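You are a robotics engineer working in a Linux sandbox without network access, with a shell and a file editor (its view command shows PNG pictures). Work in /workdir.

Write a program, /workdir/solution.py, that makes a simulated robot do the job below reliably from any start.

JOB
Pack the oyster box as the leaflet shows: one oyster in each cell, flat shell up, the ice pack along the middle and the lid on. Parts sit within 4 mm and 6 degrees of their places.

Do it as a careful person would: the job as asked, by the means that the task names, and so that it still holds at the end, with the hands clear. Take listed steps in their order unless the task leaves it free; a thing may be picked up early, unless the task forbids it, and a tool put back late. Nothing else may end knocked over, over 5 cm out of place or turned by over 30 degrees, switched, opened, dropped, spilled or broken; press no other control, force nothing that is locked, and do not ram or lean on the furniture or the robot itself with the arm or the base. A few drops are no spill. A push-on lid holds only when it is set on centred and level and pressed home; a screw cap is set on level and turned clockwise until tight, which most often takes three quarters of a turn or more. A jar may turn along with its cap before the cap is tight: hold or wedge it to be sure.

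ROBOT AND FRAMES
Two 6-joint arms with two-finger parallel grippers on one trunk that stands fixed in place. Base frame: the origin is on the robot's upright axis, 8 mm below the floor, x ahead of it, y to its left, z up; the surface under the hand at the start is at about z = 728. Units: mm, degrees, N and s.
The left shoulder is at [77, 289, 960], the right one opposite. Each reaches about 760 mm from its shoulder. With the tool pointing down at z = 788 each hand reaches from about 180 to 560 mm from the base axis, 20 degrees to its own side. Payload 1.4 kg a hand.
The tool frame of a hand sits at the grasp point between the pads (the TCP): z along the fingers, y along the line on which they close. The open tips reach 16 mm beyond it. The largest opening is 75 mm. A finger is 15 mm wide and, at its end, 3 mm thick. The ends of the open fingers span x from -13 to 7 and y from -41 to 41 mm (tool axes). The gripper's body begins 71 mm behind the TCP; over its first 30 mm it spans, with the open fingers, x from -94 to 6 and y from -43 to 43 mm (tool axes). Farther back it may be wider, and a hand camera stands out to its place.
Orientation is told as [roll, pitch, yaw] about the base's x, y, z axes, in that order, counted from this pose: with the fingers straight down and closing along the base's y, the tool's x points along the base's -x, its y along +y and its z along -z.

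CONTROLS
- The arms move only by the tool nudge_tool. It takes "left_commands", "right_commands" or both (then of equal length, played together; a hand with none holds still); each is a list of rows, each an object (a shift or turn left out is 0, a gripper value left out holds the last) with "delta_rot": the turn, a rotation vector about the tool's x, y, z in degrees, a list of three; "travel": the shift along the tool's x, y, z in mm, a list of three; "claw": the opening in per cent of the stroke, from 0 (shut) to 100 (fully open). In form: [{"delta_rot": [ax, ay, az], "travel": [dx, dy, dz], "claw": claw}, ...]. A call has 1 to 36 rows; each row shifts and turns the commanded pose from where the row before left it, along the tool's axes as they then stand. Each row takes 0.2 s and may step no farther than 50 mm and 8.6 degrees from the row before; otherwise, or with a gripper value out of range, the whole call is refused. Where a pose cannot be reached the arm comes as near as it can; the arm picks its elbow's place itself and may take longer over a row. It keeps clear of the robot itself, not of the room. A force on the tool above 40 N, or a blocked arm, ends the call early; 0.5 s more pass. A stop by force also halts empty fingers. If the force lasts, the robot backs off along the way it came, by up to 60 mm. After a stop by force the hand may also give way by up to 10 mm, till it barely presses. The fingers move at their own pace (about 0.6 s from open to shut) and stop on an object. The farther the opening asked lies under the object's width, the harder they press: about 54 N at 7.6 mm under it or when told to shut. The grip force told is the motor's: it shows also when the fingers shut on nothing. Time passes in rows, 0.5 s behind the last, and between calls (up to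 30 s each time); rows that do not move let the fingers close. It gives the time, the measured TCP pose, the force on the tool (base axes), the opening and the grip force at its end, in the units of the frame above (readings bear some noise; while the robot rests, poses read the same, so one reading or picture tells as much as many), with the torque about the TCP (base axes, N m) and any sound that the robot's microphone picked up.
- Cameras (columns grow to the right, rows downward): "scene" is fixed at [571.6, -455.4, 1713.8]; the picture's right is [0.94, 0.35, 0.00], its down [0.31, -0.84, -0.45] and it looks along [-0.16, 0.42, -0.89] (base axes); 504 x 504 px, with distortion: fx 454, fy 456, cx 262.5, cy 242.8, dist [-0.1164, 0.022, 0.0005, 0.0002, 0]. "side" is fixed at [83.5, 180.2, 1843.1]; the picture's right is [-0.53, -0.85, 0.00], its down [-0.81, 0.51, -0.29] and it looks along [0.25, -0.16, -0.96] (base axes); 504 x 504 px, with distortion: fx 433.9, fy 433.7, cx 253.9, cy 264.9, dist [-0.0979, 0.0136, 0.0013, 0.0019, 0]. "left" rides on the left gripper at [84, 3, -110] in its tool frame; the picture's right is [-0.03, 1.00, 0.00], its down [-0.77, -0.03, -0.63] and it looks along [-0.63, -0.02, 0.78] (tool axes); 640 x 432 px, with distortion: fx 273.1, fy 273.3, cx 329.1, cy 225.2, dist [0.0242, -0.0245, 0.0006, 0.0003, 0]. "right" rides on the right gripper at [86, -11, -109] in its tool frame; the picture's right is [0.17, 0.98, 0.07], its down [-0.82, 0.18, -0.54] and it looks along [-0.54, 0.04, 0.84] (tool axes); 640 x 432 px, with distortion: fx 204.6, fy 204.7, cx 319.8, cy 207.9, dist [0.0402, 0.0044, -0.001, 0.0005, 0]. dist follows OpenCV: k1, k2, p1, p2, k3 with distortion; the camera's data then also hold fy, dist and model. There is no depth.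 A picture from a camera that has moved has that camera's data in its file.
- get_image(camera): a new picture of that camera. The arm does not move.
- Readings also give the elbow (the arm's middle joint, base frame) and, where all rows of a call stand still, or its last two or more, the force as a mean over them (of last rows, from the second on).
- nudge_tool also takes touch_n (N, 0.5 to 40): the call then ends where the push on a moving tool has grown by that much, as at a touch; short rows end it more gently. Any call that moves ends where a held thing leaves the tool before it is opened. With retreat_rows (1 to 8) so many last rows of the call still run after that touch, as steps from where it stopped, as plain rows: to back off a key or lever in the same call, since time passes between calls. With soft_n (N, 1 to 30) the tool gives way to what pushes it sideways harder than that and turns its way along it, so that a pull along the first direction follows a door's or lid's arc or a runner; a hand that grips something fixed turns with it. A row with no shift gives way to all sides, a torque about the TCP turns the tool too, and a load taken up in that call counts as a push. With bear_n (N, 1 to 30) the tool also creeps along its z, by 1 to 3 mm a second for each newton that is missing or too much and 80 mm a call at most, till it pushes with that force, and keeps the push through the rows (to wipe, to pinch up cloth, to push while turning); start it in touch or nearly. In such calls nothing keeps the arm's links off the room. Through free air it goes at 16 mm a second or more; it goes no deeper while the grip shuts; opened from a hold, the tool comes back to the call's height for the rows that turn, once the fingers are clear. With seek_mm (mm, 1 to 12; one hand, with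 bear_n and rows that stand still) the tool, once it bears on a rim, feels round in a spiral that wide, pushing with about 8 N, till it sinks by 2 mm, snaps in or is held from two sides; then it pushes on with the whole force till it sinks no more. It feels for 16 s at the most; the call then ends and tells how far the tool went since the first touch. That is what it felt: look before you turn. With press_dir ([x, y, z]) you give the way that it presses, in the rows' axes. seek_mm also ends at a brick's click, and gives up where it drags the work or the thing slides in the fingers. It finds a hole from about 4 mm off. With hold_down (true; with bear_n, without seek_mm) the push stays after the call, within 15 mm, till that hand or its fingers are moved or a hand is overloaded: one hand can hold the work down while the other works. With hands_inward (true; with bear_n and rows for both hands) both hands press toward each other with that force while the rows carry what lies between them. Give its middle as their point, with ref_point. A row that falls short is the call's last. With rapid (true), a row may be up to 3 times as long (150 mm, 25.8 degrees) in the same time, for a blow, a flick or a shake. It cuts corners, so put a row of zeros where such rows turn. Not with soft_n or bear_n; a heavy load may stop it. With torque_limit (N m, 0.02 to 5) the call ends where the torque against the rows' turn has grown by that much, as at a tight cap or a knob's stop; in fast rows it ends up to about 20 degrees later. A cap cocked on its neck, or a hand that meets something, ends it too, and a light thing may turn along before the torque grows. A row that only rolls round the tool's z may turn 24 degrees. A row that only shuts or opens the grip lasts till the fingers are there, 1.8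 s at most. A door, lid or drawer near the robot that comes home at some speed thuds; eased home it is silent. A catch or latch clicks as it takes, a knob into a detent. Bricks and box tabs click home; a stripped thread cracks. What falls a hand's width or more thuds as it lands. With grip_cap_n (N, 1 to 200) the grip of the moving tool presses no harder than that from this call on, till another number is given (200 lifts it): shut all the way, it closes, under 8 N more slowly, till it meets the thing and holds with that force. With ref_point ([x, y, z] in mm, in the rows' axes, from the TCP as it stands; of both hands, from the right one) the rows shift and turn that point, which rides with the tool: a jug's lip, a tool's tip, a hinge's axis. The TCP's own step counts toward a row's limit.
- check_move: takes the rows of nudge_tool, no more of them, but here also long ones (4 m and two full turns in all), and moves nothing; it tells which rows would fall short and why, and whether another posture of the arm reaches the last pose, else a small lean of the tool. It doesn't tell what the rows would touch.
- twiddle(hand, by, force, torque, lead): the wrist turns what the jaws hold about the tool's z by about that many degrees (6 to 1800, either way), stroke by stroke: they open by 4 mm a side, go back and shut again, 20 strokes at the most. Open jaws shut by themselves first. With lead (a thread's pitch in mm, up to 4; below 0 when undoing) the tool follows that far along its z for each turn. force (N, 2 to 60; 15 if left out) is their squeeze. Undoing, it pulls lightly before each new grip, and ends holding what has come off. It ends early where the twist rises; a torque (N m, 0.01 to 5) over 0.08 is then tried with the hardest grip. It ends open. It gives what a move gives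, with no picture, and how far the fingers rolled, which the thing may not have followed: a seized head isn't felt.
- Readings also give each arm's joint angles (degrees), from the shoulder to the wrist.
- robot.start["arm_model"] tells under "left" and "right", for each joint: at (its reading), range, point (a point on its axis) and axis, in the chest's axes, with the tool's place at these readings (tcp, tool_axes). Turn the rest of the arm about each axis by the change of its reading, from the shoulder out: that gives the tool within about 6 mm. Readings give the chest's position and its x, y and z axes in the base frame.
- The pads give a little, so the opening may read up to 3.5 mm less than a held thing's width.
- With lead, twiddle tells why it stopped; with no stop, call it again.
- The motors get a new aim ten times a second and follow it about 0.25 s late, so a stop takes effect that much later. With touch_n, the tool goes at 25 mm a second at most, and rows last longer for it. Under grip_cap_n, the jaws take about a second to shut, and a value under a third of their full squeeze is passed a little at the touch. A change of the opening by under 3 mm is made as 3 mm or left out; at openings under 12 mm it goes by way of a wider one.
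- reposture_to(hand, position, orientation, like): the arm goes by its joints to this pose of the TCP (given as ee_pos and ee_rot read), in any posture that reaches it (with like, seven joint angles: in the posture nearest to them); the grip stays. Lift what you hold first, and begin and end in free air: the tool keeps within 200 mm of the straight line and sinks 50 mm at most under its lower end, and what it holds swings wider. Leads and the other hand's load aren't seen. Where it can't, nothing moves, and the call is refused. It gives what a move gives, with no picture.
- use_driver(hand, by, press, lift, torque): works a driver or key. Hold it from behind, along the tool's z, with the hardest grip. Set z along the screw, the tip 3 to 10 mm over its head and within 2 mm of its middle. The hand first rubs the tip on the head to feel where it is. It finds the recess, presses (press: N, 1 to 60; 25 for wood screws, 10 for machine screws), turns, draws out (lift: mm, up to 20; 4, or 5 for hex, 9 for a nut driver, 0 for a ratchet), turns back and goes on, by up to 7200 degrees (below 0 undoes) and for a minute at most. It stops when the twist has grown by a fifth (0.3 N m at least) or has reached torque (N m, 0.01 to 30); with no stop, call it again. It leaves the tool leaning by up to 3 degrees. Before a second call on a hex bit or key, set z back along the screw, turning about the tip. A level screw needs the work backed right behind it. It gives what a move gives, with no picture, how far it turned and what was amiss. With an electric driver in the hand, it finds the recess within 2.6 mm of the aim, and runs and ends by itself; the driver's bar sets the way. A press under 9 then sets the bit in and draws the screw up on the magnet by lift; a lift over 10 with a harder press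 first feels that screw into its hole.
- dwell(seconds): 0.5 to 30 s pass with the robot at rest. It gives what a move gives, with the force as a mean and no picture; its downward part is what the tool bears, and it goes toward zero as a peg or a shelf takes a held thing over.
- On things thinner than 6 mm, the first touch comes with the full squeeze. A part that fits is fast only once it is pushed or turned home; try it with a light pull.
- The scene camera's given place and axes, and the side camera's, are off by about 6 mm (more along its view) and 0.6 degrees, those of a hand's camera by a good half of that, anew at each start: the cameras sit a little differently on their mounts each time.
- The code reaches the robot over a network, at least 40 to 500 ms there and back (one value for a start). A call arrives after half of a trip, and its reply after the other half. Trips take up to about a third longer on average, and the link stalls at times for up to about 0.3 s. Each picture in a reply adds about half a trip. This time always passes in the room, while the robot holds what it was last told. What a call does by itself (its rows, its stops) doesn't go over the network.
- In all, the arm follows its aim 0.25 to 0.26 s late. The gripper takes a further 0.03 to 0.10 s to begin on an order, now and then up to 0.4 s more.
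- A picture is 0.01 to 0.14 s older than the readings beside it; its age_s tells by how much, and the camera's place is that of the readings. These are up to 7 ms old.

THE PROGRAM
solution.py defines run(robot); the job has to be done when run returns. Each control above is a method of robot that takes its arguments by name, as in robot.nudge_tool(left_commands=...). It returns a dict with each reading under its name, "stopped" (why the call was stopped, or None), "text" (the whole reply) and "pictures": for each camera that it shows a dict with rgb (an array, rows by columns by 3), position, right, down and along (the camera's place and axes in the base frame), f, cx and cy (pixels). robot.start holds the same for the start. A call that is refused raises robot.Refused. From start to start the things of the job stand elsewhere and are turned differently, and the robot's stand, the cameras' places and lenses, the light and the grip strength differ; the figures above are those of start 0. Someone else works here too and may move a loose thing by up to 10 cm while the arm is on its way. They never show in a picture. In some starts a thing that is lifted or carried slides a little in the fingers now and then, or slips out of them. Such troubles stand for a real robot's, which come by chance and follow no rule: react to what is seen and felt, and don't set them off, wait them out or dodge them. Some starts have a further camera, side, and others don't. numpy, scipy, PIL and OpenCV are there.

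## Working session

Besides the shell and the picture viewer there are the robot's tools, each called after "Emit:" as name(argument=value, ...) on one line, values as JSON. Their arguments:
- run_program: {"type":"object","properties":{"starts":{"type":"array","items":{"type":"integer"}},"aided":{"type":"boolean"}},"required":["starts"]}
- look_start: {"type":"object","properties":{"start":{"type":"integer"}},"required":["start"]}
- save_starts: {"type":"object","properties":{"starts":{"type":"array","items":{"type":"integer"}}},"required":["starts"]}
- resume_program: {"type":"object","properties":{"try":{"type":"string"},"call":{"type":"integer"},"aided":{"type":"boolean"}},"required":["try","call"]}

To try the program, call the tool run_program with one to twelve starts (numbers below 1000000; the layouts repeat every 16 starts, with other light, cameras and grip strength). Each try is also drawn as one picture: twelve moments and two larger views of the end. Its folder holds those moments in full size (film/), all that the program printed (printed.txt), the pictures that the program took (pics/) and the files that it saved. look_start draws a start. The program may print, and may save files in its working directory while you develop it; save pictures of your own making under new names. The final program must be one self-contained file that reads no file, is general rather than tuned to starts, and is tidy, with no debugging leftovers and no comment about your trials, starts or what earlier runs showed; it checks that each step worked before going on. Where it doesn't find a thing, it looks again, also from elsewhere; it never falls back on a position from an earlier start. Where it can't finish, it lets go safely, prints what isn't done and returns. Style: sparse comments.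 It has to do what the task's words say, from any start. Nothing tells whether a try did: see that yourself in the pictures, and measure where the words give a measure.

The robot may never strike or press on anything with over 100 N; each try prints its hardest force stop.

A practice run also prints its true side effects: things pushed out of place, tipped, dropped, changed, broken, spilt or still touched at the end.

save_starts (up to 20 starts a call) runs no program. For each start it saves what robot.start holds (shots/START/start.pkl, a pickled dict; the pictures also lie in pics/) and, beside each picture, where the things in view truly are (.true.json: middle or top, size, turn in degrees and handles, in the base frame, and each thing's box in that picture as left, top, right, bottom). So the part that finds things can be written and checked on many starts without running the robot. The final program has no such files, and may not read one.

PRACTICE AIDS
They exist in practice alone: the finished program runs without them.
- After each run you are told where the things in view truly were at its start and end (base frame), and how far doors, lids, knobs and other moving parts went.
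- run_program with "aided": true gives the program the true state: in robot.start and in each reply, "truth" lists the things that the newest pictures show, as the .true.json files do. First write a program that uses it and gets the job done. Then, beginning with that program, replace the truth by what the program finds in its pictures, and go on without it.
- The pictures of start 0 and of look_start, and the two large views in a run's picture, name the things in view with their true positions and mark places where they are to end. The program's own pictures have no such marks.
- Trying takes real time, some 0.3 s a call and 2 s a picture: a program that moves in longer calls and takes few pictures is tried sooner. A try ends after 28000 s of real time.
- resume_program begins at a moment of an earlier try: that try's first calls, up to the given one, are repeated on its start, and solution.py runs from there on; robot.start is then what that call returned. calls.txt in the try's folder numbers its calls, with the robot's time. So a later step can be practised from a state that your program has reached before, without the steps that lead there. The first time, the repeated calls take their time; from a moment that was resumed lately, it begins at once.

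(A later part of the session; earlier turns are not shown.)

```bash
cd /workdir && cat src/06_search.py src/07_arm.py
```

```text
# ---------------------------------------------------------------- finding things

WORK_AREA = (0, -520), (950, 800)


def covers(corners, points, margin=0.0):
    """Whether the points lie, seen from above, this far within the hull of the corners."""
    sides = ConvexHull(corners[:, :2]).equations
    return np.max(points[..., :2] @ sides[:, :2].T + sides[:, 2], -1) < -margin


def outlines(corners, poses):
    """Points round the hull of the corners as seen from above, for each of these poses."""
    ring = corners[ConvexHull(corners[:, :2]).vertices]
    points = np.vstack([np.linspace(a, b, int(np.linalg.norm(b - a) / 18) + 1, endpoint=False)
                        for a, b in zip(ring, np.roll(ring, 1, 0))])
    return points @ np.swapaxes(poses[..., :3, :3], -1, -2) + poses[..., None, :3, 3]


class Area:
    """A grid over a piece of the table."""

    def __init__(self, low, high, step=3.0):
        self.low, self.step = np.array(low[:2], float), step
        self.grid = np.dstack(np.meshgrid(*[np.arange(a, b, step) for a, b in zip(low[:2], high)], indexing="ij"))

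    def colours(self, views, kind, height, screens=(), beyond=0.0):
        """How well each point at this height looks like the kind from all sides; NaN where it is not seen."""
        points = np.c_[self.grid.reshape(-1, 2), np.full(self.grid.size // 2, height)]
        total, count = np.zeros((2, len(points)))
        for view in views:
            pixels = view.project(points)
            seen = view.contains(pixels)
            seen[seen] = ~hidden(view.eye, points[seen] + beyond * (points[seen] - view.eye), screens)
            total[seen] += (0.1 + 0.9 * likeness(kind, sample(view.rgb, pixels[seen]))) ** -0.5
            count += seen
        return np.where(count > 0, (count / np.maximum(total, 1)) ** 2, np.nan).reshape(self.grid.shape[:2])

    def likely_poses(self, part, views, scene, count):
        """Poses, as high and as tilted as the part's own, at which its footprint suits the colours best."""
        start = shift(*-part.middle[:2]) @ part.pose
        corners = apply(start, part.shape.corners)
        radii = np.linalg.norm(corners[:, :2], axis=1)
        height = corners[np.argmax(radii + 0.01 * corners[:, 2]), 2] - 2
        colours = self.colours(views, part.kind, height, scene, 0.5 if "divider" in part.kind else 0)
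        colours = np.nan_to_num(colours - 0.5).astype(np.float32)
        half = int((radii.max() + 16) / self.step)
        cells = (np.indices((2 * half + 1,) * 2).transpose(1, 2, 0) - half) * self.step
        best, best_yaw = np.full(colours.shape, -1.0), np.zeros(colours.shape)
        for yaw in np.arange(0, 360 if part.kind == "oyster" else 180, 1.5 * self.step / radii.max() / DEG):
            sides = ConvexHull(apply(turn_z(yaw), corners)[:, :2]).equations
            distance = np.max(cells @ sides[:, :2].T + sides[:, 2], -1)
            inside, around = (distance < 0) & (distance > -20), (distance > 3) & (distance < 13)
            score = cv2.filter2D(colours, -1, inside / inside.sum() - 0.7 * around / around.sum(), borderType=0)
            best, best_yaw = np.maximum(score, best), np.where(score > best, yaw, best_yaw)
        poses = []
        for _ in range(count):
            cell = np.unravel_index(best.argmax(), best.shape)
            poses.append(shift(*self.grid[cell]) @ turn_z(best_yaw[cell]) @ start)
            away = (self.grid - self.grid[cell]) @ turn_z(best_yaw[cell])[:2, :2]
            best[np.all(np.abs(away) < np.maximum(0.3 * np.ptp(corners[:, :2], axis=0), 12), -1)] = -1
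        return poses


def best_fit(part, poses, views, scene, spread, tries=24, riders=()):
    """Tries the part at each pose; gives the twin that fits best, and its fit."""
    best = part, Fit(0.0, 0.0)
    for pose in poses:
        twin, *twins = map(copy, (part, *riders))
        twin.move(pose, twins)
        fit = align(twin, views, scene, spread, tries, twins)
        if merit(fit) > merit(best[1]) and all(twin.clearance(other) > -4 for other in scene):
            best = twin, fit
    return best


def merit(fit):
    return fit.share * fit.length / (fit.length + 20)


def convincing(part, fit):
    return fit.share > (0.6 if part.kind in ("box", "block") else 0.72) and fit.length > 25


def level(along, across, yaw, height=0.01, tilt=0.01):
    """The doubt about the pose of a thing that stands about level."""
    return along, across, height, tilt, tilt, yaw


class Table:
    """What is known of the things."""

    def __init__(self):
        self.height, self.scale, self.parts = 720.0, 1.0, []
        self.surely_top = None

    def resize(self, height, scale):
        for part in self.parts:
            part.pose = raised(part.pose, height - self.height)
            part.resize(scale)
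        self.height, self.scale = height, scale

    def new(self, kind, height=0.0):
        part = Part(kind, self.scale, shift(z=self.height + height))
        if kind == "ice pack":
            part.shadow_top = self.height + 8
        return part

    def every(self, kind):
        return [part for part in self.parts if kind in part.kind]

    def the(self, kind):
        return self.every(kind)[0]

    def without(self, *parts):
        return [part for part in self.parts if part not in parts]

    def riders(self, holder):
        """The things that stand in the box or in the block."""
        top = {"box": RIM - 4, "block": BLOCK_PLATE + 4}.get(holder.kind, 0) * self.scale
        return [part for part in self.without(holder)
                if 3 < part.pose[2, 3] - holder.pose[2, 3] < top and covers(holder.corners, part.middle)]

    def set_down(self, pose):
        """The pose at the height of what lies beneath it."""
        floors = {"box": FLOOR * self.scale, "block": BLOCK_PLATE * self.scale, "pan": ICE_LEVEL,
                  "lid": LID_TOP * self.scale}
        beneath = [floors.get(part.kind, 0) for part in self.parts if covers(part.corners, pose[:3, 3])]
        return raised(pose, self.height + max(beneath, default=0) - pose[2, 3])

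    def search(self, part, riders, views):
        """Looks for a part around where it was last; gives the twin that fits best, and its fit."""
        rest = copy(self)
        rest.parts = self.without(part, *riders)
        area = Area(part.middle - 200, part.middle + 200)
        poses = area.likely_poses(self.new(part.kind, FLOOR), views, rest.parts, 5)
        if part.kind == "oyster":
            poses = [pose @ turn_z(yaw) for pose in poses for yaw in (-15, 15, 165, 195)]
        else:
            poses = [pose @ turn_z(180 * (pose[:3, 0] @ part.pose[:3, 0] < 0)) for pose in poses]
        doubt = level(5, 5, 400 / part.shape.radius)
        return best_fit(part, map(rest.set_down, poses), views, rest.parts, doubt, 40, riders)

    def add(self, part, fit):
        if merit(fit) < 0.55:
            raise Trouble(f"the {part.kind} was not found")
        self.parts.append(part)

    def find_lid(self, views):
        """The lid also tells the table's height and the size of the things."""
        found = []
        for self.scale in np.arange(0.91, 1.08, 0.02):
            lid = self.new("lid")
            poses = Area(*WORK_AREA, 5).likely_poses(lid, views, [], 2)
            found.append((best_fit(lid, poses, views, [], level(6, 6, 2, 8, 0.5)), self.scale))
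        (lid, fit), self.scale = max(found, key=lambda entry: merit(entry[0][1]))
        lid.pose = shift(*lid.pose[:3, 3]) @ turn_z(yaw_of(lid.pose))
        self.height = lid.pose[2, 3]
        self.add(lid, fit)

    def find(self, kind, views):
        part = self.new(kind)
        poses = Area(*WORK_AREA).likely_poses(part, views, self.parts, 3)
        self.add(*best_fit(part, poses, views, self.parts, level(5, 5, 2), 40))

    def find_leaflet(self, views):
        part = self.new("leaflet")
        poses = Area((450, -300), (1000, 700), 10).likely_poses(part, views, self.parts, 3)
        facing = [pose @ turn_z(180 * (pose[0, 1] < 0)) for pose in poses]
        self.add(*best_fit(part, facing, views, self.parts, level(15, 15, 4), 40))

    def find_dividers(self, views):
        group, rows = self.new("dividers", BLOCK_PLATE * self.scale), []
        for pose, yaw in itertools.product(Area(*WORK_AREA, 5).likely_poses(group, views, self.parts, 2), (0, 180)):
            row = [Part(kind, self.scale, pose @ turn_z(yaw) @ shift(y=slot * BLOCK_PITCH * self.scale))
                   for kind, slot in (("long divider", -1), ("short divider", 0), ("short divider", 1))]
            total = 0
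            for k, part in enumerate(row):
                beside_block = [part.pose @ shift(0, -12, -BLOCK_PLATE * self.scale)] * (k == 0)
                row[k], fit = best_fit(part, [part.pose] + beside_block, views, self.parts + row[:k] + row[k + 1:],
                                       level(10, 6, 3), 60)
                total += merit(fit)
            rows.append((total, row))
        row = max(rows, key=lambda entry: entry[0])[1]
        return row + [Part("block", self.scale, raised(row[1].pose, -BLOCK_PLATE * self.scale))]

    def find_oysters(self, views):
        part = self.new("oyster", ICE_LEVEL)
        found = [best_fit(part, [pose @ turn_z(yaw) for yaw in (-15, 15, 165, 195)], views, self.parts, level(4, 4, 10))
                 for pose in Area(*WORK_AREA, 4).likely_poses(part, views, self.parts, 12)]
        for part, fit in sorted(found, key=lambda entry: -merit(entry[1])):
            if len(self.every("oyster")) < len(CELLS) and all(part.clearance(other) > -4 for other in self.parts):
                self.add(part, fit)
        if len(self.every("oyster")) < len(CELLS):
            raise Trouble("not all oysters were found")

    def find_pan(self, views, points):
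        """The pan is the patch of ice around these points."""
        area = Area(points.min(0) - 150, points.max(0)[:2] + 150)
        ice = area.colours(views, "ice", self.height + ICE_LEVEL, self.without(*self.every("pan"))) > 0.45
        for part in self.parts:
            if part.kind in ("oyster", "ice pack") and abs(part.pose[2, 3] - self.height - ICE_LEVEL) < 4:
                ice |= covers(part.corners, area.grid)
        labels = cv2.connectedComponents(cv2.morphologyEx(ice.astype(np.uint8), cv2.MORPH_OPEN, np.ones((5, 5))))[1]
        counts = np.bincount(labels[covers(points, area.grid)], minlength=2)[1:]
        (x, y), (length, width), yaw = cv2.minAreaRect(area.grid[labels == 1 + counts.argmax()].astype(np.float32))
        if not 170 < min(length, width) <= max(length, width) < 340:
            raise Trouble("the ice pan was not found")
        pan = Part("pan", 1.0, shift(x, y, self.height) @ turn_z(yaw))
        pan.shape = Shape(pan_pieces(length / 2 + 7, width / 2 + 7), 8)
        self.parts = self.without(*self.every("pan")) + [pan]


# ---------------------------------------------------------------- moving an arm

FRICTION = np.array([0.5, 0.15, 0.9, 0.75, 0.72, 0.62])
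LEAST_TURN = np.array([0.35, 0.22, 0.55, 0, 0, 0])


class Arm:
    """One arm: its readings, the aim that its motors were last given, and its calibration."""

    def __init__(self, robot, side):
        self.robot, self.side = robot, side
        self.errors, self.friction, self.gains = ERROR_MEAN.astype(float), FRICTION, np.eye(3)
        self.home = np.array([35.0 if side == "left" else -35.0, 10, 90, 70, 0, 0])
        self.q = self.reply = self.load = self.held = None
        self.read(robot.start)
        self.aim = self.q
        self.lens = View(robot.start["pictures"][side])
        self.stated_mount = self.mount = inverse(forward(side, self.q)) @ self.lens.pose
        self.camera_shape = camera_shape(self.mount[:3, 3])

    def read(self, reply):
        self.reply = reply
        roll, pitch, yaw = self.reading("ee_rot")
        q = backward(self.side, shift(*self.reading("ee_pos")) @ turn_z(yaw) @ turn_y(pitch) @ turn_x(roll) @ DOWN)
        sign = 1 if self.side == "left" else -1
        joints = (np.delete(self.reading("joint angles"), 2) - [0, 0, 0, 0, 90, 0]) * [-sign, 1, 1, 1, sign, sign]
        self.q = q if np.all(np.abs(q - joints) < 1) else joints

    def reading(self, name):
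        return self.reply[f"{self.side}_{name}"]

    @property
    def gap(self):
        return self.reading("finger_gap")

    @property
    def lag(self):
        return self.aim - self.q

    @property
    def angles(self):
        """What the motors would read here if they pulled against nothing but gravity."""
        return self.q - self.errors[1] * MOTOR_GAIN * self.lag

    @property
    def pose(self):
        return self.pose_at(self.angles)

    def pose_at(self, q):
        return true_links(self.side, self.errors, q)[-1]

    def solve(self, poses):
        """The angles at which the hand truly has these poses."""
        stated = inverse(shoulder_error(self.side, self.errors)) @ poses @ inverse(from_twist(self.errors[3]))
        q = backward(self.side, stated) - self.errors[0]
        return q + self.errors[1] * gravity_torque(q)

    def above(self, pose, height):
        """The pose raised, and leaning outward as far as the arm needs to reach it."""
        place = shift(*raised(pose, height)[:3, 3])
        axis = unit(np.cross((place - SHOULDER[self.side])[:3, 3], UP))
        for lean in range(12):
            leaned = place @ from_twist([0, 0, 0, *lean * axis]) @ inverse(place) @ raised(pose, height)
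            if joint_room(self.solve(leaned)) > 2:
                return leaned
        return raised(pose, height)

    def solids(self, q=None, gap=None):
        """Upper arm, forearm, wrist, hand, camera and what the hand holds."""
        links = true_links(self.side, self.errors, self.angles if q is None else q)
        hand = hand_shape(int(np.clip(round(self.gap if gap is None else gap), 0, STROKE)))
        shapes = UPPER_ARM_SHAPE, FOREARM_SHAPE, WRIST_SHAPE, hand, self.camera_shape
        load = [self.load.at(links[-1] @ self.held)] if self.load else []
        return [Solid(shape, pose) for shape, pose in zip(shapes, links + links[-1:])] + load

    def resync(self):
        """Makes the aim known again by setting it to where the arm stands."""
        self.aim = self.q
        self.read(self.robot.reposture_to(hand=self.side, position=list(self.reading("ee_pos")),
                                          orientation=list(self.reading("ee_rot"))))

    def fine_steps(self, a, b):
        distance, angle = difference(forward(self.side, a), forward(self.side, b))
        return [b] if distance < 48 and angle < 8.4 else self.fine_steps(a, (a + b) / 2) + self.fine_steps((a + b) / 2, b)

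    def send(self, path, gap=None, **options):
        path = [q for a, b in zip([self.aim, *path], path) for q in self.fine_steps(a, b)]
        for first in range(0, len(path), 36):
            piece = path[first:first + 36]
            poses = [forward(self.side, q) for q in [self.aim] + piece]
            twists = [to_twist(inverse(a) @ b).tolist() for a, b in zip(poses, poses[1:])]
            rows = [{"travel": twist[:3], "delta_rot": twist[3:]} for twist in twists]
            if gap is not None:
                rows[0]["claw"] = float(np.clip(100 * gap / STROKE, 0, 100))
            self.read(self.robot.nudge_tool(**{f"{self.side}_commands": rows}, **options))
            self.aim = piece[-1]
            if self.reply["stopped"] or "short" in self.reply["text"]:
                reason = self.reply["stopped"] or "it fell short"
                self.resync()
                raise Trouble(f"the {self.side} arm was stopped: {reason}")

    def lead(self, q, way):
        """How far the aim has to run ahead of joints that turn this way (-1 to 1) against their friction."""
        load = np.abs(gravity_torque(q)) * (0, 1, 0, 0, 0, 0)
        return way * (self.friction + 0.14 * load) - 0.03 * load

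    def follow(self, path, gap=None, touching=False):
        """Takes the joints through these angles. In free air, the miss tells their friction and the aim's drift."""
        path = np.array([self.angles, *path])
        if np.min(joint_room(path[1:])) < min(0, joint_room(path[0])):
            raise Trouble(f"the {self.side} arm does not reach there")
        way, rows = np.zeros(6), []
        for before, q in zip(path, path[1:]):
            way = np.where(np.abs(q - before) > 0.08 / len(path), np.sign(q - before), way)
            rows += [before + self.lead(q, way)] * (not rows) + [q + self.lead(q, way)]
        rows += rows[-1:] * 2 + [path[-1] + self.lead(path[-1], 0)]
        if self.load:
            rows = [q + self.stretch(q, GRIPS[self.load.kind].weight * UP) for q in rows]
        self.send(np.clip(rows, JOINT_LOW - 2, JOINT_HIGH + 2), gap)
        if not touching:
            miss = np.clip(path[-1] - self.angles, -0.6, 0.6) * np.abs(way)
            self.friction = np.clip(self.friction + 0.08 * way * miss, FRICTION - 0.5, FRICTION + 0.5)
            self.aim = self.aim - 0.25 * miss

    def travel(self, waypoints, step=40.0, gap=None):
        """Moves through these joint angles, easing in and out."""
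        path, here = [], self.angles
        for goal in waypoints:
            count = 2
            while True:
                share = np.arange(count + 1) / count
                leg = [here + (goal - here) * s for s in share - 0.12 * np.sin(2 * np.pi * share)]
                poses = [forward(self.side, q) for q in leg]
                if np.all(np.max([difference(a, b) for a, b in zip(poses, poses[1:])], 0) < (step, 8.2)):
                    break
                count += 1 + count // 8
            path, here = path + leg[1:], goal
        self.follow(path, gap)

    def levers(self, q):
        """How the hand shifts and turns, in the base's axes, per degree of each joint."""
        pose = self.pose_at(q)
        twists = np.array([to_twist(inverse(pose) @ self.pose_at(q + step)) * 100 for step in 0.01 * np.eye(6)])
        return block_diag(pose[:3, :3], pose[:3, :3]) @ twists.T

    def steer(self, pose, step=8.0, gap=None, touching=False):
        """Moves the hand in a straight line. The wrist stands in for turns too small for the heavy joints."""
        start, path = self.angles, self.solve(np.array(between(self.pose, pose, step, 3)))
        if np.isnan(path).any():
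            raise Trouble(f"the {self.side} arm does not reach there")
        stay = np.abs(path - start).max(0) < LEAST_TURN
        levers = np.diag([1, 1, 0.4, 0.7, 0.7, 3]) @ self.levers(path[-1])
        instead = np.linalg.lstsq(levers[:, 3:], levers @ ((path[-1] - start) * stay), rcond=None)[0]
        path[:, 3:] += np.linspace(0, instead, len(path) + 1)[1:]
        self.follow(np.where(stay, start, path), gap, touching)

    def settle(self, pose, tolerance=1.0, rounds=3, touching=False):
        """Repeats a move until the hand is there; sideways misses count most."""
        for _ in range(rounds):
            miss = (self.pose - pose)[:3, 3] * (1, 1, 0.7)
            yaw = yaw_of(self.pose @ inverse(pose))
            if np.linalg.norm([*miss, 1.5 * yaw]) < tolerance and difference(self.pose, pose)[1] < 1.5:
                break
            self.steer(pose, 6, touching=touching)

    def stretch(self, q, force):
        return force @ self.levers(q)[:3] / (1000 * DEG) * (1 / MOTOR_GAIN + self.errors[1])

    def straining(self, q, force):
        """The aim at which the hand, if it is held at these angles, pushes with this force."""
        stretch = self.stretch(q, force)
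        return np.clip(q + stretch + self.lead(q, np.clip(stretch, -1, 1)), JOINT_LOW - 2, JOINT_HIGH + 2)

    def press(self, force):
        q = self.angles
        self.send([self.straining(q, share * force) for share in (0.15, 0.3, 0.5, 0.7, 0.9, 1, 1, 1)])
        q = self.angles
        self.send([self.straining(q, share * force) for share in (0.6, 0.3, 0, 0)])

    def set_gap(self, gap):
        self.send([self.aim], gap)

    def open_to(self, gap):
        """Opens the fingers, but eases them again if they wedge themselves between two walls."""
        self.set_gap(gap)
        if self.gap < min(gap, STROKE) - 0.9:
            self.set_gap(min(gap - 3, self.gap - 1))

    def picture(self):
        view = View(self.robot.get_image(camera=self.side)["pictures"][self.side])
        q = backward(self.side, view.pose @ inverse(self.stated_mount))
        if np.all(np.abs(q - self.q) < 3):
            self.q = q
        view.arm, view.q, view.lag, view.pose = self, self.q, self.lag, self.pose @ self.mount
        view.rgb = cv2.transform(view.rgb, self.gains)
        return view
```

```bash
cd /workdir && cat src/08_plan.py
```

```text
# ---------------------------------------------------------------- planning

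# Where the pads may take a thing and how high, its width there, the way that they close, how far the hand may lean,
# and the weight in N that it then bears.
Grip = namedtuple("Grip", "places height width yaw pitch roll weight")
GRIPS = {
    "long divider": Grip([(x, 0) for x in (0, -14, 14, -66, 66)], 28, 4, 0, 30, 8, 0),
    "short divider": Grip([(x, 0) for x in (-22, 22, -55, 55)], 28, 4, 0, 30, 8, 0),
    "oyster": Grip([(-8, 0)], 21, 51.5, 0, 40, 12, 0.55),
    "ice pack": Grip([(x, 0) for x in (0, -22, 22, -45, 45, -73, 73)], 11.5, 54, 0, 45, 12, 1.3),
    "lid": Grip([(x, 0) for x in (0, -15, 15)], 22.5, 15.4, 0, 30, 12, 0.8),
    "block": Grip([(x, y) for x in (-75, 75) for y in (-47, 47)], 18, 16, 90, 40, 0, 0),
}
PAD = (-2, 0, 7.5)
Leg = namedtuple("Leg", "part arm taking holding goal")
TRUNK = Solid(TRUNK_SHAPE, np.eye(4))


@lru_cache(None)
def grasps(kind, scale):
    """The hand's poses in the thing's frame as it takes it and as it then holds it, and what each costs."""
    grip, taking, holding, costs = GRIPS[kind], [], [], []
    for (x, y), yaw, pitch, roll in itertools.product(grip.places, (0, 180), range(-grip.pitch, grip.pitch + 1, 5),
                                                      range(-grip.roll, grip.roll + 1, 4)):
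        higher = 0.05 * abs(pitch) + {"ice pack": 0.22, "oyster": -0.15}.get(kind, 0) * abs(roll)
        place = shift(x * scale, y * scale, grip.height * scale + higher)
        hand = turn_z(grip.yaw + yaw) @ turn_y(pitch) @ DOWN @ inverse(shift(*PAD))
        taking.append(place @ turn_x(roll) @ hand)
        holding.append(taking[-1] if kind == "oyster" else place @ hand)
        costs.append((pitch / 20) ** 2 + (roll / 6) ** 2 + (x / 40) ** 2)
    return np.array(taking), np.array(holding), np.array(costs)


def room(arm, q, scene, gap=None, enough=15.0):
    """The least distance between the arm, with its load, and anything else."""
    least = enough
    for k, (solid, margin) in enumerate(zip(arm.solids(q, gap), (10, 10, 10, 0, 3, 0))):
        for other in scene + [TRUNK] * (k > 1):
            least = min(least, solid.clearance(other, enough + margin) - margin)
    return least


def misfit(pose, goals):
    """How far a pose is from the nearest goal, as a share of what the job allows."""
    return min(np.max(np.divide(difference(pose, goal), (4, 6))) for goal in goals)


def information(view, part, scene):
    """What a view would tell of a part's pose, in units of 2 mm and one degree."""
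    edges = Edges(view, part, scene)
    jacobian = edges.jacobian(part.pose) * (2, 2, 2, 1, 1, 1)
    return 0.05 * jacobian.T * edges.length @ jacobian


class Planner:
    def __init__(self, arms, table):
        self.arms, self.table, self.random = arms, table, np.random.default_rng(0)

    def other(self, arm):
        return self.arms[arm is self.arms[0]]

    def things(self, *ignored):
        return self.table.without(*ignored) + [Solid(TOP_SHAPE, shift(z=self.table.height))]

    def obstacles(self, arm):
        return self.things(*[each.load for each in self.arms]) + self.other(arm).solids()

    def in_box(self, poses):
        return covers(self.table.the("box").corners, poses[..., :3, 3])

    def rise(self, poses):
        """How far a thing has to be lifted from there to be free."""
        over_rim = self.table.height + RIM * self.table.scale + 14 - poses[..., 2, 3]
        return np.maximum(30, self.in_box(poses) * over_rim)

    def route(self, arm, goal, gap=None):
        """Waypoints on a free way to these joint angles."""
        scene, start = self.obstacles(arm), arm.angles
        margin = min(room(arm, start, scene), room(arm, goal, scene, gap)) - 3

        @lru_cache(None)
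        def free(a, b):
            path = np.linspace(a, b, int(np.max(np.abs(np.subtract(b, a)) / (2.5, 2.5, 3, 5, 5, 10))) + 2)
            return all(room(arm, q, scene, gap) > margin for q in path[1:])

        def lifted(q, angle):
            return [np.clip(q + (0, -angle, 0, angle, 0, 0), JOINT_LOW, JOINT_HIGH)] * (angle > 0)

        drawn_in = np.r_[(start[0] + goal[0]) / 2, 0, 100, 75, (start[4:] + goal[4:]) / 2]
        outward = [arm.solve(shift(x) @ arm.pose) for x in (30, 70, 120)]
        for clear in [[]] + [[q] for q in outward if joint_room(q) > 0]:
            for middle in ([], [drawn_in], [arm.home]):
                for first, last in sorted(itertools.product((0, 6, 14, 26), repeat=2), key=sum):
                    waypoints = clear + lifted([start, *clear][-1], first) + middle + lifted(goal, last) + [goal]
                    if all(free(tuple(a), tuple(b)) for a, b in zip([start] + waypoints, waypoints)):
                        return waypoints
        raise Trouble(f"there is no free way for the {arm.side} arm")

    def viewpoint(self, arms, parts, known=(), keep_clear=()):
        """The arm and the joint angles whose picture would add most to the known views of these parts."""
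        choices = []
        for arm in arms:
            scene = self.obstacles(arm) + list(keep_clear)
            screens = self.table.parts + self.other(arm).solids()[:5] + [TRUNK]
            before = [np.eye(6) + sum(information(view, part, screens) for view in known) for part in parts]
            candidates = (q for q in self.postures_facing(arm, parts[0].middle) if room(arm, q, scene, enough=30) > 28)
            for q in itertools.islice(candidates, 50):
                view = copy(arm.lens)
                view.pose = arm.pose_at(q) @ arm.mount
                gain = sum(np.linalg.slogdet(old + information(view, part, screens))[1] - np.linalg.slogdet(old)[1]
                           for old, part in zip(before, parts))
                choices.append((gain / len(parts) - np.abs(q - arm.q).max() / 200, arm, q))
        if not choices:
            raise Trouble(f"no hand can look at the {parts[0].kind}")
        return max(choices, key=lambda choice: choice[0])[1:]

    def postures_facing(self, arm, point, count=3000):
        """Joint angles at which the camera faces the point, the nearest first."""
        poses = np.tile(np.eye(4), (count, 1, 1))
        angles = self.random.uniform(-1, 1, (count, 3)) * (180, 35, 35)
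        poses[:, :3, :3] = Rotation.from_euler("zyx", angles, degrees=True).as_matrix() @ DOWN[:3, :3]
        rays = unit(self.random.uniform((-0.45, -0.4, 1), (0.45, -0.05, 1), (count, 3)))
        sights = apply(arm.mount, rays * np.linspace(190, 550, count)[:, None])
        poses[:, :3, 3] = point - np.einsum("nij,nj->ni", poses[:, :3, :3], sights)
        q = arm.solve(poses)
        return q[(joint_room(q) > 2) & (poses[:, 2, 3] > self.table.height + 100)]

    def opening(self, arm, part, pose):
        """The finger gap that leaves as much room to the part as to its neighbours."""
        width, q, scene = GRIPS[part.kind].width * self.table.scale, arm.solve(pose), self.things(part)[:-1]
        if joint_room(q) < 0:
            raise Trouble(f"the {arm.side} arm does not reach there")
        gaps = np.minimum(width + np.arange(4, 25, 2), STROKE)
        return max(gaps, key=lambda gap: min((gap - width) / 2, round(room(arm, q, scene, gap)) + 2))

    def relay_spots(self, part):
        """Poses on the ice or on the table at which a thing may be put down to be taken anew."""
        grid = Area((200, -300), (640, 300), 20).grid.reshape(-1, 2)
        spots = np.array([shift(x, y, self.table.height) for x, y in grid[covers(self.table.surely_top, grid, 30)]])
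        spots = (spots[:, None] @ [turn_z(yaw) for yaw in range(0, 360, 20)]).reshape(-1, 4, 4)
        for other in self.table.without(part):
            near = np.flatnonzero(covers(other.corners, spots[:, :3, 3], -part.shape.radius - 10))
            points = outlines(part.shape.corners, spots[near])
            on_ice = covers(other.corners, points, 10).all(1) & (other.kind == "pan")
            spots[near[on_ice], 2, 3] += ICE_LEVEL
            spots = np.delete(spots, near[covers(other.corners, points, -10).any(1) & ~on_ice], 0)
        return spots[self.random.permutation(len(spots))[:1200]]

    def reach_costs(self, poses, hands):
        """For each pose of a thing, each arm and each grasp: how near the joints come to their limits."""
        low = poses[:, None] @ hands
        high = raised(low, 35)
        spare = np.stack([np.minimum(joint_room(arm.solve(low)), joint_room(arm.solve(high))) for arm in self.arms], 1)
        return np.where(spare > 3, 12 / np.maximum(spare, 3), np.inf)

    def assignment(self, parts, slots):
        """The least cost of giving each part a slot, and the pairs, the easiest first. A slot is a list of poses."""
        taking, holding, costs = grasps(parts[0].kind, self.table.scale)
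        starts = self.reach_costs(np.array([part.pose for part in parts]), taking) + costs
        goals = self.table.the("box").pose @ slots
        ends = np.array([self.reach_costs(poses, holding).min(0) for poses in goals])
        totals = np.minimum((starts[:, None] + ends).min((2, 3)), 8 + np.minimum((ends + costs).min((1, 2)), 50))
        totals += 0.1 * np.minimum(starts.min((1, 2)), 50)[:, None]
        totals -= 100 * np.array([[misfit(part.pose, poses) < 5 for poses in goals] for part in parts])
        pairs = sorted(zip(*linear_sum_assignment(totals)), key=lambda pair: totals[pair])
        return sum(totals[pair] for pair in pairs), [(parts[i], slots[j]) for i, j in pairs]

    def carry(self, part, goals):
        """The next carry that brings the part toward one of the goals, if there is one."""
        taking, holding, costs = grasps(part.kind, self.table.scale)
        if part.kind == "ice pack":
            costs = np.where(np.abs(holding[:, 0, 3]) < 36, costs, np.inf)
        start, end = Stations(self, part, [part.pose], taking, costs), Stations(self, part, goals, holding)
        total, leg = self.choose([start, end])
        if total > 10 and part.kind in ("oyster", "ice pack") and len(spots := self.relay_spots(part)):
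            on_table = spots[:, 2, 3, None, None] < self.table.height + 1
            relay = Stations(self, part, spots, holding, 8 + 3 * on_table), Stations(self, part, spots, taking, costs)
            total, leg = min((total, leg), self.choose([start, *relay, end]), key=lambda choice: choice[0])
        return leg

    def choose(self, plan):
        """The least cost of going by these stations, and the first leg of that way."""
        while all(stations.costs.size for stations in plan):
            total, picks = cheapest(plan)
            if total == np.inf:
                break
            if all([stations.checked(index) for stations, index in picks]):
                stations, (place, arm, grasp) = picks[1]
                taking, holding, _ = grasps(stations.part.kind, self.table.scale)
                return total, Leg(stations.part, self.arms[arm], taking[grasp], holding[grasp], stations.poses[place])
        return np.inf, None

    def ease(self, part, poses):
        """The cost of the best grasp of the part at each pose, whatever is in the way."""
        taking, _, costs = grasps(part.kind, self.table.scale)
        easy = np.flatnonzero(costs < 3.5)
        easy = self.random.choice(easy, min(len(easy), 80), replace=False)
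        return Stations(self, part, poses, taking[easy], costs[easy]).costs.min((1, 2))

    def slides(self, part, reach, *ignored):
        """Straight ways on which the part can slide over the table: four poses on each, and what each costs."""
        steps = np.arange(-reach, reach + 1, 12)
        moves = np.array(list(itertools.product(steps, steps, range(-24, 25, 8))))
        moves = moves[covers(self.table.surely_top, part.pose[:3, 3] + moves, 8)]
        moves = moves[np.linalg.norm(moves[:, :2], axis=1) < 1.2 * reach]
        ways = np.array([[shift(share * x, share * y) @ part.pose @ turn_z(share * yaw)
                          for share in (0.25, 0.5, 0.75, 1)] for x, y, yaw in moves])
        free = np.ones(len(ways), bool)
        for other in self.table.without(part, *self.table.riders(part), *ignored):
            if part.clearance(other, 2 * reach) < 1.5 * reach:
                for k, margin in ((3, 9), (2, 6), (1, 3), (0, 0)):
                    free[free] = ~covers(other.corners, outlines(self.bulk(part), ways[free, k]), -margin).any(1)
        return ways[free], np.linalg.norm(moves[free] / (40, 40, 15), axis=1)

    def bulk(self, part):
        return apply(inverse(part.pose), np.vstack([each.corners for each in (part, *self.table.riders(part))]))

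    def slide(self, part, goals, extra, *ignored):
        taking, holding, costs = grasps(part.kind, self.table.scale)
        return self.choose([Stations(self, part, [part.pose], taking, costs, ignored),
                            Stations(self, part, goals, holding, extra[:, None, None], ignored)])[1]

    def slides_into_reach(self, part):
        """The slides that bring a part nearer: of its block if it stands in one, and of the lid if that is in the way."""
        lid, block = self.table.the("lid"), self.table.the("block")
        if part.kind in ("lid", "ice pack"):
            ways, costs = self.slides(part, 156)
            return [self.slide(part, ways[:, -1], costs + 3 * self.ease(part, ways[:, -1]))]
        if part not in self.table.riders(block):
            return [None]
        ways, costs = self.slides(block, 180, lid)
        for rider in self.table.riders(block)[::-1]:
            costs = costs + 1.5 * self.ease(rider, ways[:, -1] @ inverse(block.pose) @ rider.pose)
            ways, costs = ways[costs < np.inf], costs[costs < np.inf]
        lid_ways, lid_costs = self.slides(lid, 132)
        lid_goals = np.vstack([[lid.pose], lid_ways[:, -1]])
        lid_costs = np.r_[0, 2 + lid_costs + self.ease(lid, lid_goals[1:]) / 2]
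        best = np.inf, [None]
        for k in np.argsort(costs)[:800]:
            swept = np.vstack([apply(pose, self.bulk(block)) for pose in ways[k, 1:]])
            extra = np.where(covers(swept, outlines(lid.shape.corners, lid_goals), -9).any(1), np.inf, lid_costs)
            if costs[k] + extra.min() < best[0]:
                legs = [self.slide(lid, lid_goals[[extra.argmin()]], np.zeros(1))] if extra.argmin() else []
                legs.append(self.slide(block, ways[[k], -1], np.zeros(1), lid))
                best = (costs[k] + extra.min(), legs) if all(legs) else best
        return best[1]


class Stations:
    """Poses of a part, with the cost of each arm's grasps there. Collisions are checked only when it matters."""

    def __init__(self, planner, part, poses, hands, extra=0.0, ignored=()):
        self.arms, self.scene = planner.arms, planner.things(part, *ignored)
        self.part, self.poses, self.hands, self.done = part, np.reshape(poses, (-1, 4, 4)), hands, set()
        batches = np.array_split(self.poses, len(poses) // 100 + 1)
        self.costs = extra + np.vstack([planner.reach_costs(batch, hands) for batch in batches])

    def checked(self, index):
        """Whether this cost was final already; if not, it is now."""
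        if index in self.done:
            return True
        self.done.add(index)
        arm, gap = self.arms[index[1]], GRIPS[self.part.kind].width * self.part.scale + 6
        space = room(arm, arm.solve(self.poses[index[0]] @ self.hands[index[2]]), self.scene, gap, 6)
        self.costs[index] += 8 / (space + 3) if space > -2.2 else np.inf
        return False


def cheapest(plan):
    """The least cost of a plan of one or two carries, and the entry that it uses at each of its stations."""
    def least(costs):
        return np.unravel_index(costs.argmin(), costs.shape)

    first = plan[0].costs + plan[1].costs
    if len(plan) == 2:
        index = least(first)
        return first[index], list(zip(plan, [(0, *index[1:]), index]))
    second = plan[2].costs + plan[3].costs.min(0)
    totals = first.min((1, 2)) + second.min((1, 2))
    spot = totals.argmin()
    down, up = least(first[spot]), least(second[spot])
    goal = plan[3].costs[:, up[0], up[1]].argmin()
    return totals[spot], list(zip(plan, [(0, *down), (spot, *down), (spot, *up), (goal, *up)]))
```

```bash
cd /workdir && cat src/09_job.py
```

```text
# ---------------------------------------------------------------- the job

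# Poses of the left hand (place, roll, pitch, yaw) for the first look around; the right hand's are their counterparts.
SURVEY = [(300, 150, 980, 0, 0, 0), (420, 130, 930, 0, -20, -10), (380, 160, 900, 0, 0, -100),
          (400, 420, 880, -15, 0, -90), (350, 520, 900, -15, -15, -25), (330, 520, 900, 0, -10, 20),
          (300, 500, 930, 0, 0, 120), (400, 350, 900, 15, 0, 100), (450, 380, 900, 0, -25, 0),
          (320, 350, 900, 0, 8, 0), (430, 250, 870, 20, -5, -30), (350, 120, 900, 10, 0, 65)]
DOUBT_IN_HAND = {"long divider": (1.5, 0.6, 1.2, 0.6, 1.5, 0.5), "short divider": (1.5, 0.6, 1.2, 0.6, 1.5, 0.5),
                 "oyster": (2.5, 1.5, 0.6, 0.8, 0.8, 3), "ice pack": (2, 1, 1, 1, 1, 1), "lid": (2, 1, 1, 0.6, 1, 0.6)}
DOUBT_SLID = (5, 0.7, 4, 0.7, 7, 0.7)
DOUBT_OF_VIEW = (1, 1, 1, 0.25, 0.25, 0.25)
# The leaflet's steps: what goes in, where, how high, and the sets of turns to choose from.
STEPS = [("long divider", [(0, 0)], FLOOR, [(0, 180)]),
         ("short divider", [(-41, 0), (41, 0)], FLOOR, [(90, -90)]),
         ("oyster", CELLS, FLOOR, [(90,), (-90,)]),
         ("ice pack", [(0, 0)], DIVIDER_TOP, [(0, 180)]),
         ("lid", [(0, 0)], RIM - LID_PLUG, [(0, 180)])]


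def drawn_back(hand):
    """The pose from which the open fingers come straight down round a thing."""
    return shift(*22 * unit(UP - hand[2, 1] * hand[:3, 1])) @ hand


class Errand:
    """A held part on its way to a place, which is given in the frame of the anchor."""

    def __init__(self, leg, anchor):
        self.part, self.arm, self.anchor, self.watcher = leg.part, leg.arm, anchor, None
        self.to_box, self.origin, self.place = anchor is not TRUNK, leg.part.pose, inverse(anchor.pose) @ leg.goal

    @property
    def goal(self):
        return self.anchor.pose @ self.place

    @property
    def height(self):
        return (self.arm.pose - self.hand(0))[2, 3]

    def hand(self, height, x=0.0, y=0.0, yaw=0.0, pitch=0.0):
        """The hand's pose that holds the part so far off its place."""
        return self.arm.above(self.goal @ from_twist((x, y, 0, 0, pitch, yaw)) @ inverse(self.arm.held), height)

    def wiggle(self, top, bottom, sway, count=30):
        """Lowers the part, swaying it in x, y and yaw, so that it finds its way in."""
        steps = np.arange(count + 1)
        sways = sway * np.sin(steps[:, None] * (1.05, 1.05, 0.63) + (1.57, 0, 0))
        sways *= ramp(np.minimum(steps, count - steps), 0, 3)[:, None]
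        poses = [self.hand(height, *offset) for height, offset in zip(np.linspace(top, bottom, count + 1), sways)]
        self.arm.follow(self.arm.solve(np.array(poses)), touching=True)

    def expect_below(self, height):
        if self.height > height:
            raise Trouble(f"the {self.part.kind} caught on something")


class Job:
    def __init__(self, robot):
        self.arms, self.table = [Arm(robot, side) for side in SHOULDER], Table()
        self.planner = Planner(self.arms, self.table)
        self.part = self.errand = self.block_home = None
        self.left_to_do = [kind for kind, *_ in STEPS]

    # Looking

    def picture(self, arm):
        view = arm.picture()
        view.mask([arm.solids()[3], TRUNK] + self.planner.other(arm).solids()[:5])
        return view

    def tour(self, arm):
        views = []
        for x, y, z, roll, pitch, yaw in SURVEY:
            if arm.side == "right":
                y, roll, yaw = 20 - 0.8 * y, -roll, -yaw
            q = backward(arm.side, shift(x, y, z) @ turn_z(yaw) @ turn_y(pitch) @ turn_x(roll) @ DOWN)
            arm.travel([np.clip(q, JOINT_LOW + 0.1, JOINT_HIGH - 0.1)], gap=STROKE)
            views.append(arm.picture())
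        arm.travel([arm.home])
        trim_camera(arm, views)
        return views

    def survey(self):
        """Calibrates the arms and finds all things."""
        table = self.table
        table.parts = []
        for arm in self.arms:
            arm.resync()
        self.arms[1].travel([self.arms[1].home])
        views = self.tour(self.arms[0]) + self.tour(self.arms[1])
        calibration = Calibration(self.arms, views)
        for width in (20, 12, 8, 4, 2, 1, 0.7, 0.5, 0.5):
            calibration.step(width)
        table.find_lid(views)
        for kind in ("box", "ice pack", None):
            for width in (3, 2, 1.5, 1):
                calibration.step(width, table, table.parts)
            if kind:
                table.find(kind, views)
        table.find_leaflet(views)
        views += self.look(self.arms[:1], table.find_dividers(views), 3, views)
        views += self.look(self.arms[1:], [table.the("ice pack")], 2, views)
        calibration = Calibration(self.arms, views)
        for width in (3, 2, 1.5, 1, 0.7, 0.6, 0.6):
            calibration.step(width, table, table.parts[:3])
        table.parts += table.find_dividers(views)
        for part in table.parts[-4:]:
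            align(part, views, table.parts, level(5, 2, 1))
        table.find_oysters(views)
        table.find_pan(views, np.array([part.middle for part in table.every("oyster")]))
        table.surely_top = np.vstack([part.corners for part in table.parts])

    def look(self, arms, parts, count, known=()):
        views = []
        for _ in range(count):
            arm, q = self.planner.viewpoint(arms, parts, [*known, *views])
            self.move(arm, q, STROKE)
            views.append(self.picture(arm))
        return views

    def riders(self, part):
        return [rider for rider in self.table.riders(part) if all(rider is not arm.load for arm in self.arms)]

    def confirm(self, part, views, doubt=None):
        """Corrects the pose of a standing part from these views."""
        riders = self.riders(part)
        twin, *twins = map(copy, (part, *riders))
        doubt = doubt or level(4, 3, 120 / part.shape.radius)
        if not convincing(part, recognise(twin, views, self.table.without(part, *riders), doubt, riders=twins)):
            raise Trouble(f"the {part.kind} is not where it was")
        part.move(twin.pose, riders)

    def sight_box(self, views):
        """Finds the box as it stands to the first view's camera, and fits the other views to it."""
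        box = self.table.the("box")
        riders = self.riders(box)
        box.move(levelled(box.pose, self.table.height), riders)
        self.confirm(box, views, level(4, 4, 0.8, 1.8, 0.2))
        first = views[0].pose
        if len(views) > 1:
            for view in views:
                register(view, [box, *riders], self.table.parts, DOUBT_OF_VIEW)
            change = first @ inverse(views[0].pose)
            box.move(change @ box.pose, riders)
            for view in views:
                view.pose = change @ view.pose

    def inspect(self, errand):
        """Finds the box and the held part, as they stand to the hand."""
        part, arm = errand.part, errand.arm
        self.check_hold(arm)
        views = [self.picture(each) for each in (arm, errand.watcher) if each]
        part.pose = arm.pose @ arm.held
        if errand.to_box:
            self.sight_box(views)
        twin = copy(part)
        fit = recognise(twin, views, self.table.without(part), DOUBT_IN_HAND[part.kind])
        slid = copy(twin if convincing(part, fit) else part)
        slid_fit = recognise(slid, views, self.table.without(part), DOUBT_SLID, 150)
        if slid_fit.share > fit.share + 0.07:
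            twin, fit = slid, slid_fit
        if not convincing(part, fit):
            raise Trouble(f"the {part.kind} is not in the fingers as it was")
        part.pose, arm.held = twin.pose, inverse(arm.pose) @ twin.pose

    def locate(self, part):
        """Looks at a part, and for it if it is no longer there."""
        arms, views, riders = [arm for arm in self.arms if not arm.load], [], self.riders(part)
        for _ in range(3):
            views += self.look(arms, [part], 2, views)
            try:
                return self.confirm(part, views)
            except Trouble:
                twin, fit = self.table.search(part, riders, views)
                if convincing(part, fit):
                    return part.move(twin.pose, riders)
        raise Trouble(f"the {part.kind} was not found")

    # Moving

    def move(self, arm, q, gap=None):
        other = self.planner.other(arm)
        if joint_room(q) < 0:
            raise Trouble(f"the {arm.side} arm does not reach there")
        if not other.load:
            self.park(other)
        arm.travel(self.planner.route(arm, q, gap), 30 if arm.load else 40, gap)

    def park(self, arm):
        if np.abs(arm.q - arm.home).max() > 5:
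            arm.travel(self.planner.route(arm, arm.home))

    def check_hold(self, arm):
        part = arm.load
        width = GRIPS[part.kind].width * self.table.scale
        if not max(1, 0.8 * width - 4) < arm.gap < 1.1 * width + 0.4:
            part.pose, arm.load = arm.pose @ arm.held, None
            raise Trouble(f"the {part.kind} is not in the fingers")

    def grip(self, leg):
        part, arm = leg.part, leg.arm
        self.part = part
        self.move(arm, arm.solve(arm.above(part.pose @ leg.taking, self.planner.rise(part.pose) + 15)), STROKE)
        views = [self.picture(arm)]
        self.confirm(part, views)
        hand = part.pose @ leg.taking
        arm.steer(arm.above(drawn_back(hand), 0), gap=self.planner.opening(arm, part, hand))
        views.append(self.picture(arm))
        self.confirm(part, views)
        if part.kind == "oyster" and not part.pattern:
            part.pattern = Pattern(part, views[-1], self.table.without(part))
        hand = part.pose @ leg.taking
        arm.settle(arm.above(drawn_back(hand), 0), 2.5, 2)
        arm.settle(hand, 1.8)
        x, _, z = (inverse(arm.pose) @ hand)[:3, 3]
        arm.set_gap(0)
        arm.load, arm.held = part, shift(x, 0, z) @ inverse(leg.holding)
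        self.check_hold(arm)

    def release(self, arm):
        part, arm.load = arm.load, None
        cramped = part.kind == "oyster" and self.planner.in_box(part.pose)
        arm.open_to(arm.gap + 4.5 if cramped else self.planner.opening(arm, part, arm.pose))
        hand = arm.pose
        arm.steer(arm.above(drawn_back(hand), 0), 5, touching=cramped)
        arm.steer(arm.above(hand, self.planner.rise(part.pose) + 10), 12)
        arm.open_to(STROKE)

    def slide(self, leg):
        part, arm, riders = leg.part, leg.arm, self.riders(leg.part)
        self.grip(leg)
        try:
            arm.steer(leg.goal @ inverse(arm.held), 5, touching=True)
        finally:
            part.move(levelled(arm.pose @ arm.held, part.pose[2, 3]), riders)
            self.release(arm)
        self.confirm(part, [self.picture(arm)])

    def pick(self, leg):
        self.grip(leg)
        leg.arm.steer(leg.arm.above(leg.part.pose @ inverse(leg.arm.held), self.planner.rise(leg.part.pose)),
                      touching=True)
        self.check_hold(leg.arm)

    def slot_in(self, errand):
        """Dips one end of a divider into the box and leans it on the wall, so that the other end clears the rim."""
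        part, arm, scale = errand.part, errand.arm, self.table.scale
        rim, dip = (RIM - FLOOR) * scale, 8 / part.shape.high[0] / DEG
        arm.settle(errand.hand(rim + 12, -5, pitch=dip), 2)
        arm.steer(errand.hand(rim, -5, pitch=dip), 4)
        for pose in errand.hand(rim, 7, pitch=dip), errand.hand(rim - 15, 6):
            arm.steer(pose, 3, touching=True)
        errand.expect_below(rim - 7)
        self.expect_level(errand)
        arm.settle(errand.hand(43 * scale), 1.5, 2, touching=True)
        errand.wiggle(41 * scale, 24 * scale, (0, 2, 0.8))
        self.expect_level(errand)
        if errand.height > 31 * scale:
            errand.wiggle(38 * scale, 24 * scale, (0, 3, 1))
            errand.expect_below(32 * scale)
        errand.wiggle(24 * scale, -2, (0, 1, 0.4), 14)
        errand.expect_below(12)
        arm.press(-8 * UP)
        self.expect_level(errand)
        errand.expect_below(4)

    def expect_level(self, errand):
        self.inspect(errand)
        if abs(errand.part.pose[2, 0]) > 2.5 * DEG:
            raise Trouble(f"one end of the {errand.part.kind} caught on something")

    def press_on(self, errand):
        arm, plug = errand.arm, LID_PLUG * self.table.scale
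        arm.steer(errand.hand(plug + 5), 4)
        self.inspect(errand)
        arm.settle(errand.hand(plug + 4), 1, 5)
        errand.wiggle(plug + 2, -4, (2, 2, 0.5))
        arm.press(-28 * UP)
        errand.expect_below(4)

    def lay_down(self, errand):
        arm = errand.arm
        arm.steer(errand.hand(self.planner.rise(errand.goal) - 9))
        arm.steer(errand.hand(14), 6)
        errand.expect_below(22)
        self.inspect(errand)
        arm.settle(errand.hand(12), 1.3)
        for _ in range(2):
            if errand.height > 2.5:
                arm.steer(errand.hand(-0.5), 3, touching=True)
        errand.expect_below(7)

    def put(self, errand):
        part, arm, box = errand.part, errand.arm, self.table.the("box")
        self.move(arm, arm.solve(errand.hand(self.planner.rise(errand.goal))))
        if errand.to_box and part.kind != "oyster":
            part.pose = arm.pose @ arm.held
            errand.watcher, q = self.planner.viewpoint([self.planner.other(arm)], [part, box], [self.picture(arm)],
                                                       arm.solids(arm.solve(errand.hand(0))))
            self.move(errand.watcher, q, STROKE)
        self.inspect(errand)
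        if errand.to_box and "divider" in part.kind:
            self.slot_in(errand)
            part.pose = errand.goal
            self.release(arm)
            return
        (self.press_on if part.kind == "lid" else self.lay_down)(errand)
        part.pose = errand.goal @ levelled(inverse(errand.goal) @ arm.pose @ arm.held, 0)
        self.release(arm)
        views = [self.picture(each) for each in (arm, errand.watcher) if each]
        if errand.to_box:
            self.sight_box(views)
        self.confirm(part, views, level(3, 3, 120 / part.shape.radius, 0.5, 0.5))

    # Packing

    def misfit(self, part, slot):
        return misfit(part.pose, self.table.the("box").pose @ slot)

    def advance(self, pairs):
        """Does the next carry toward these parts' slots, or the slides that it needs; tells whether it did any."""
        box = self.table.the("box")
        if all(arm.load is None for arm in self.arms):
            pairs = [(part, slot) for part, slot in pairs if self.misfit(part, slot) > 0.75]
            if not pairs:
                return False
            leg = next(filter(None, (self.planner.carry(part, box.pose @ slot) for part, slot in pairs)), None)
            if leg is None:
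                self.bring_nearer(pairs[0][0])
                return True
            self.errand = Errand(leg, box if self.planner.in_box(leg.goal) else TRUNK)
            self.pick(leg)
        self.put(self.errand)
        return True

    def bring_nearer(self, part):
        self.part = part
        for leg in self.planner.slides_into_reach(part):
            if leg is None:
                raise Trouble(f"no hand can bring the {part.kind} to its place")
            if leg.part.kind == "block" and self.block_home is None:
                self.block_home = leg.part.pose
            self.slide(leg)

    def return_block(self):
        block = self.table.the("block")
        if self.block_home is None or np.all(np.less(difference(block.pose, self.block_home), (25, 15))):
            return False
        leg = self.planner.slide(block, [self.block_home, shift(-10) @ self.block_home], np.zeros(2))
        if leg is None:
            raise Trouble("the block cannot be slid back")
        self.slide(leg)
        return True

    def recover(self):
        """Gets the hands clear and sees how things stand."""
        for arm in self.arms:
            if arm.load and arm.gap < 1:
                arm.load.pose, arm.load = arm.pose @ arm.held, None
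            if not arm.load and arm.reading("gripper_force") > 5:
                arm.open_to(arm.gap + 5)
            lowest = arm.pose @ arm.held if arm.load else raised(arm.pose, -30)
            floor = self.table.height + (RIM * self.table.scale + 14 if self.planner.in_box(lowest) else 35)
            if lowest[2, 3] < floor - 5:
                arm.steer(arm.above(arm.pose, floor - lowest[2, 3]), 5, touching=True)
        block = self.table.the("block")
        if all(arm.load is None for arm in self.arms):
            if self.part in self.riders(block):
                self.locate(block)
            elif self.errand:
                self.locate(self.table.the("box"))
            self.locate(self.part)
        else:
            self.locate(self.table.the("box"))

    def persist(self, step, rounds):
        """Repeats a step until it has nothing more to do, taking stock whenever it went wrong."""
        trouble = None
        for _ in range(rounds):
            try:
                if trouble and self.part:
                    self.recover()
                trouble = None
                if not step():
                    return
            except Trouble as error:
                trouble = error
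                print(f"Trying again: {trouble}.")
        raise trouble or Trouble(f"the {self.part.kind} does not come to lie in its place")

    def pack(self, kind, spots, height, turns):
        choices = [[[shift(*np.multiply((x, y, height), self.table.scale)) @ turn_z(yaw) for yaw in yaws]
                    for x, y in spots] for yaws in turns]
        parts = self.table.every(kind)
        pairs = min((self.planner.assignment(parts, slots) for slots in choices), key=lambda way: way[0])[1]
        self.persist(lambda: self.advance(pairs), 7 + 3 * len(pairs))
        self.left_to_do.remove(kind)
        if kind == "short divider":
            self.persist(self.return_block, 5)
```

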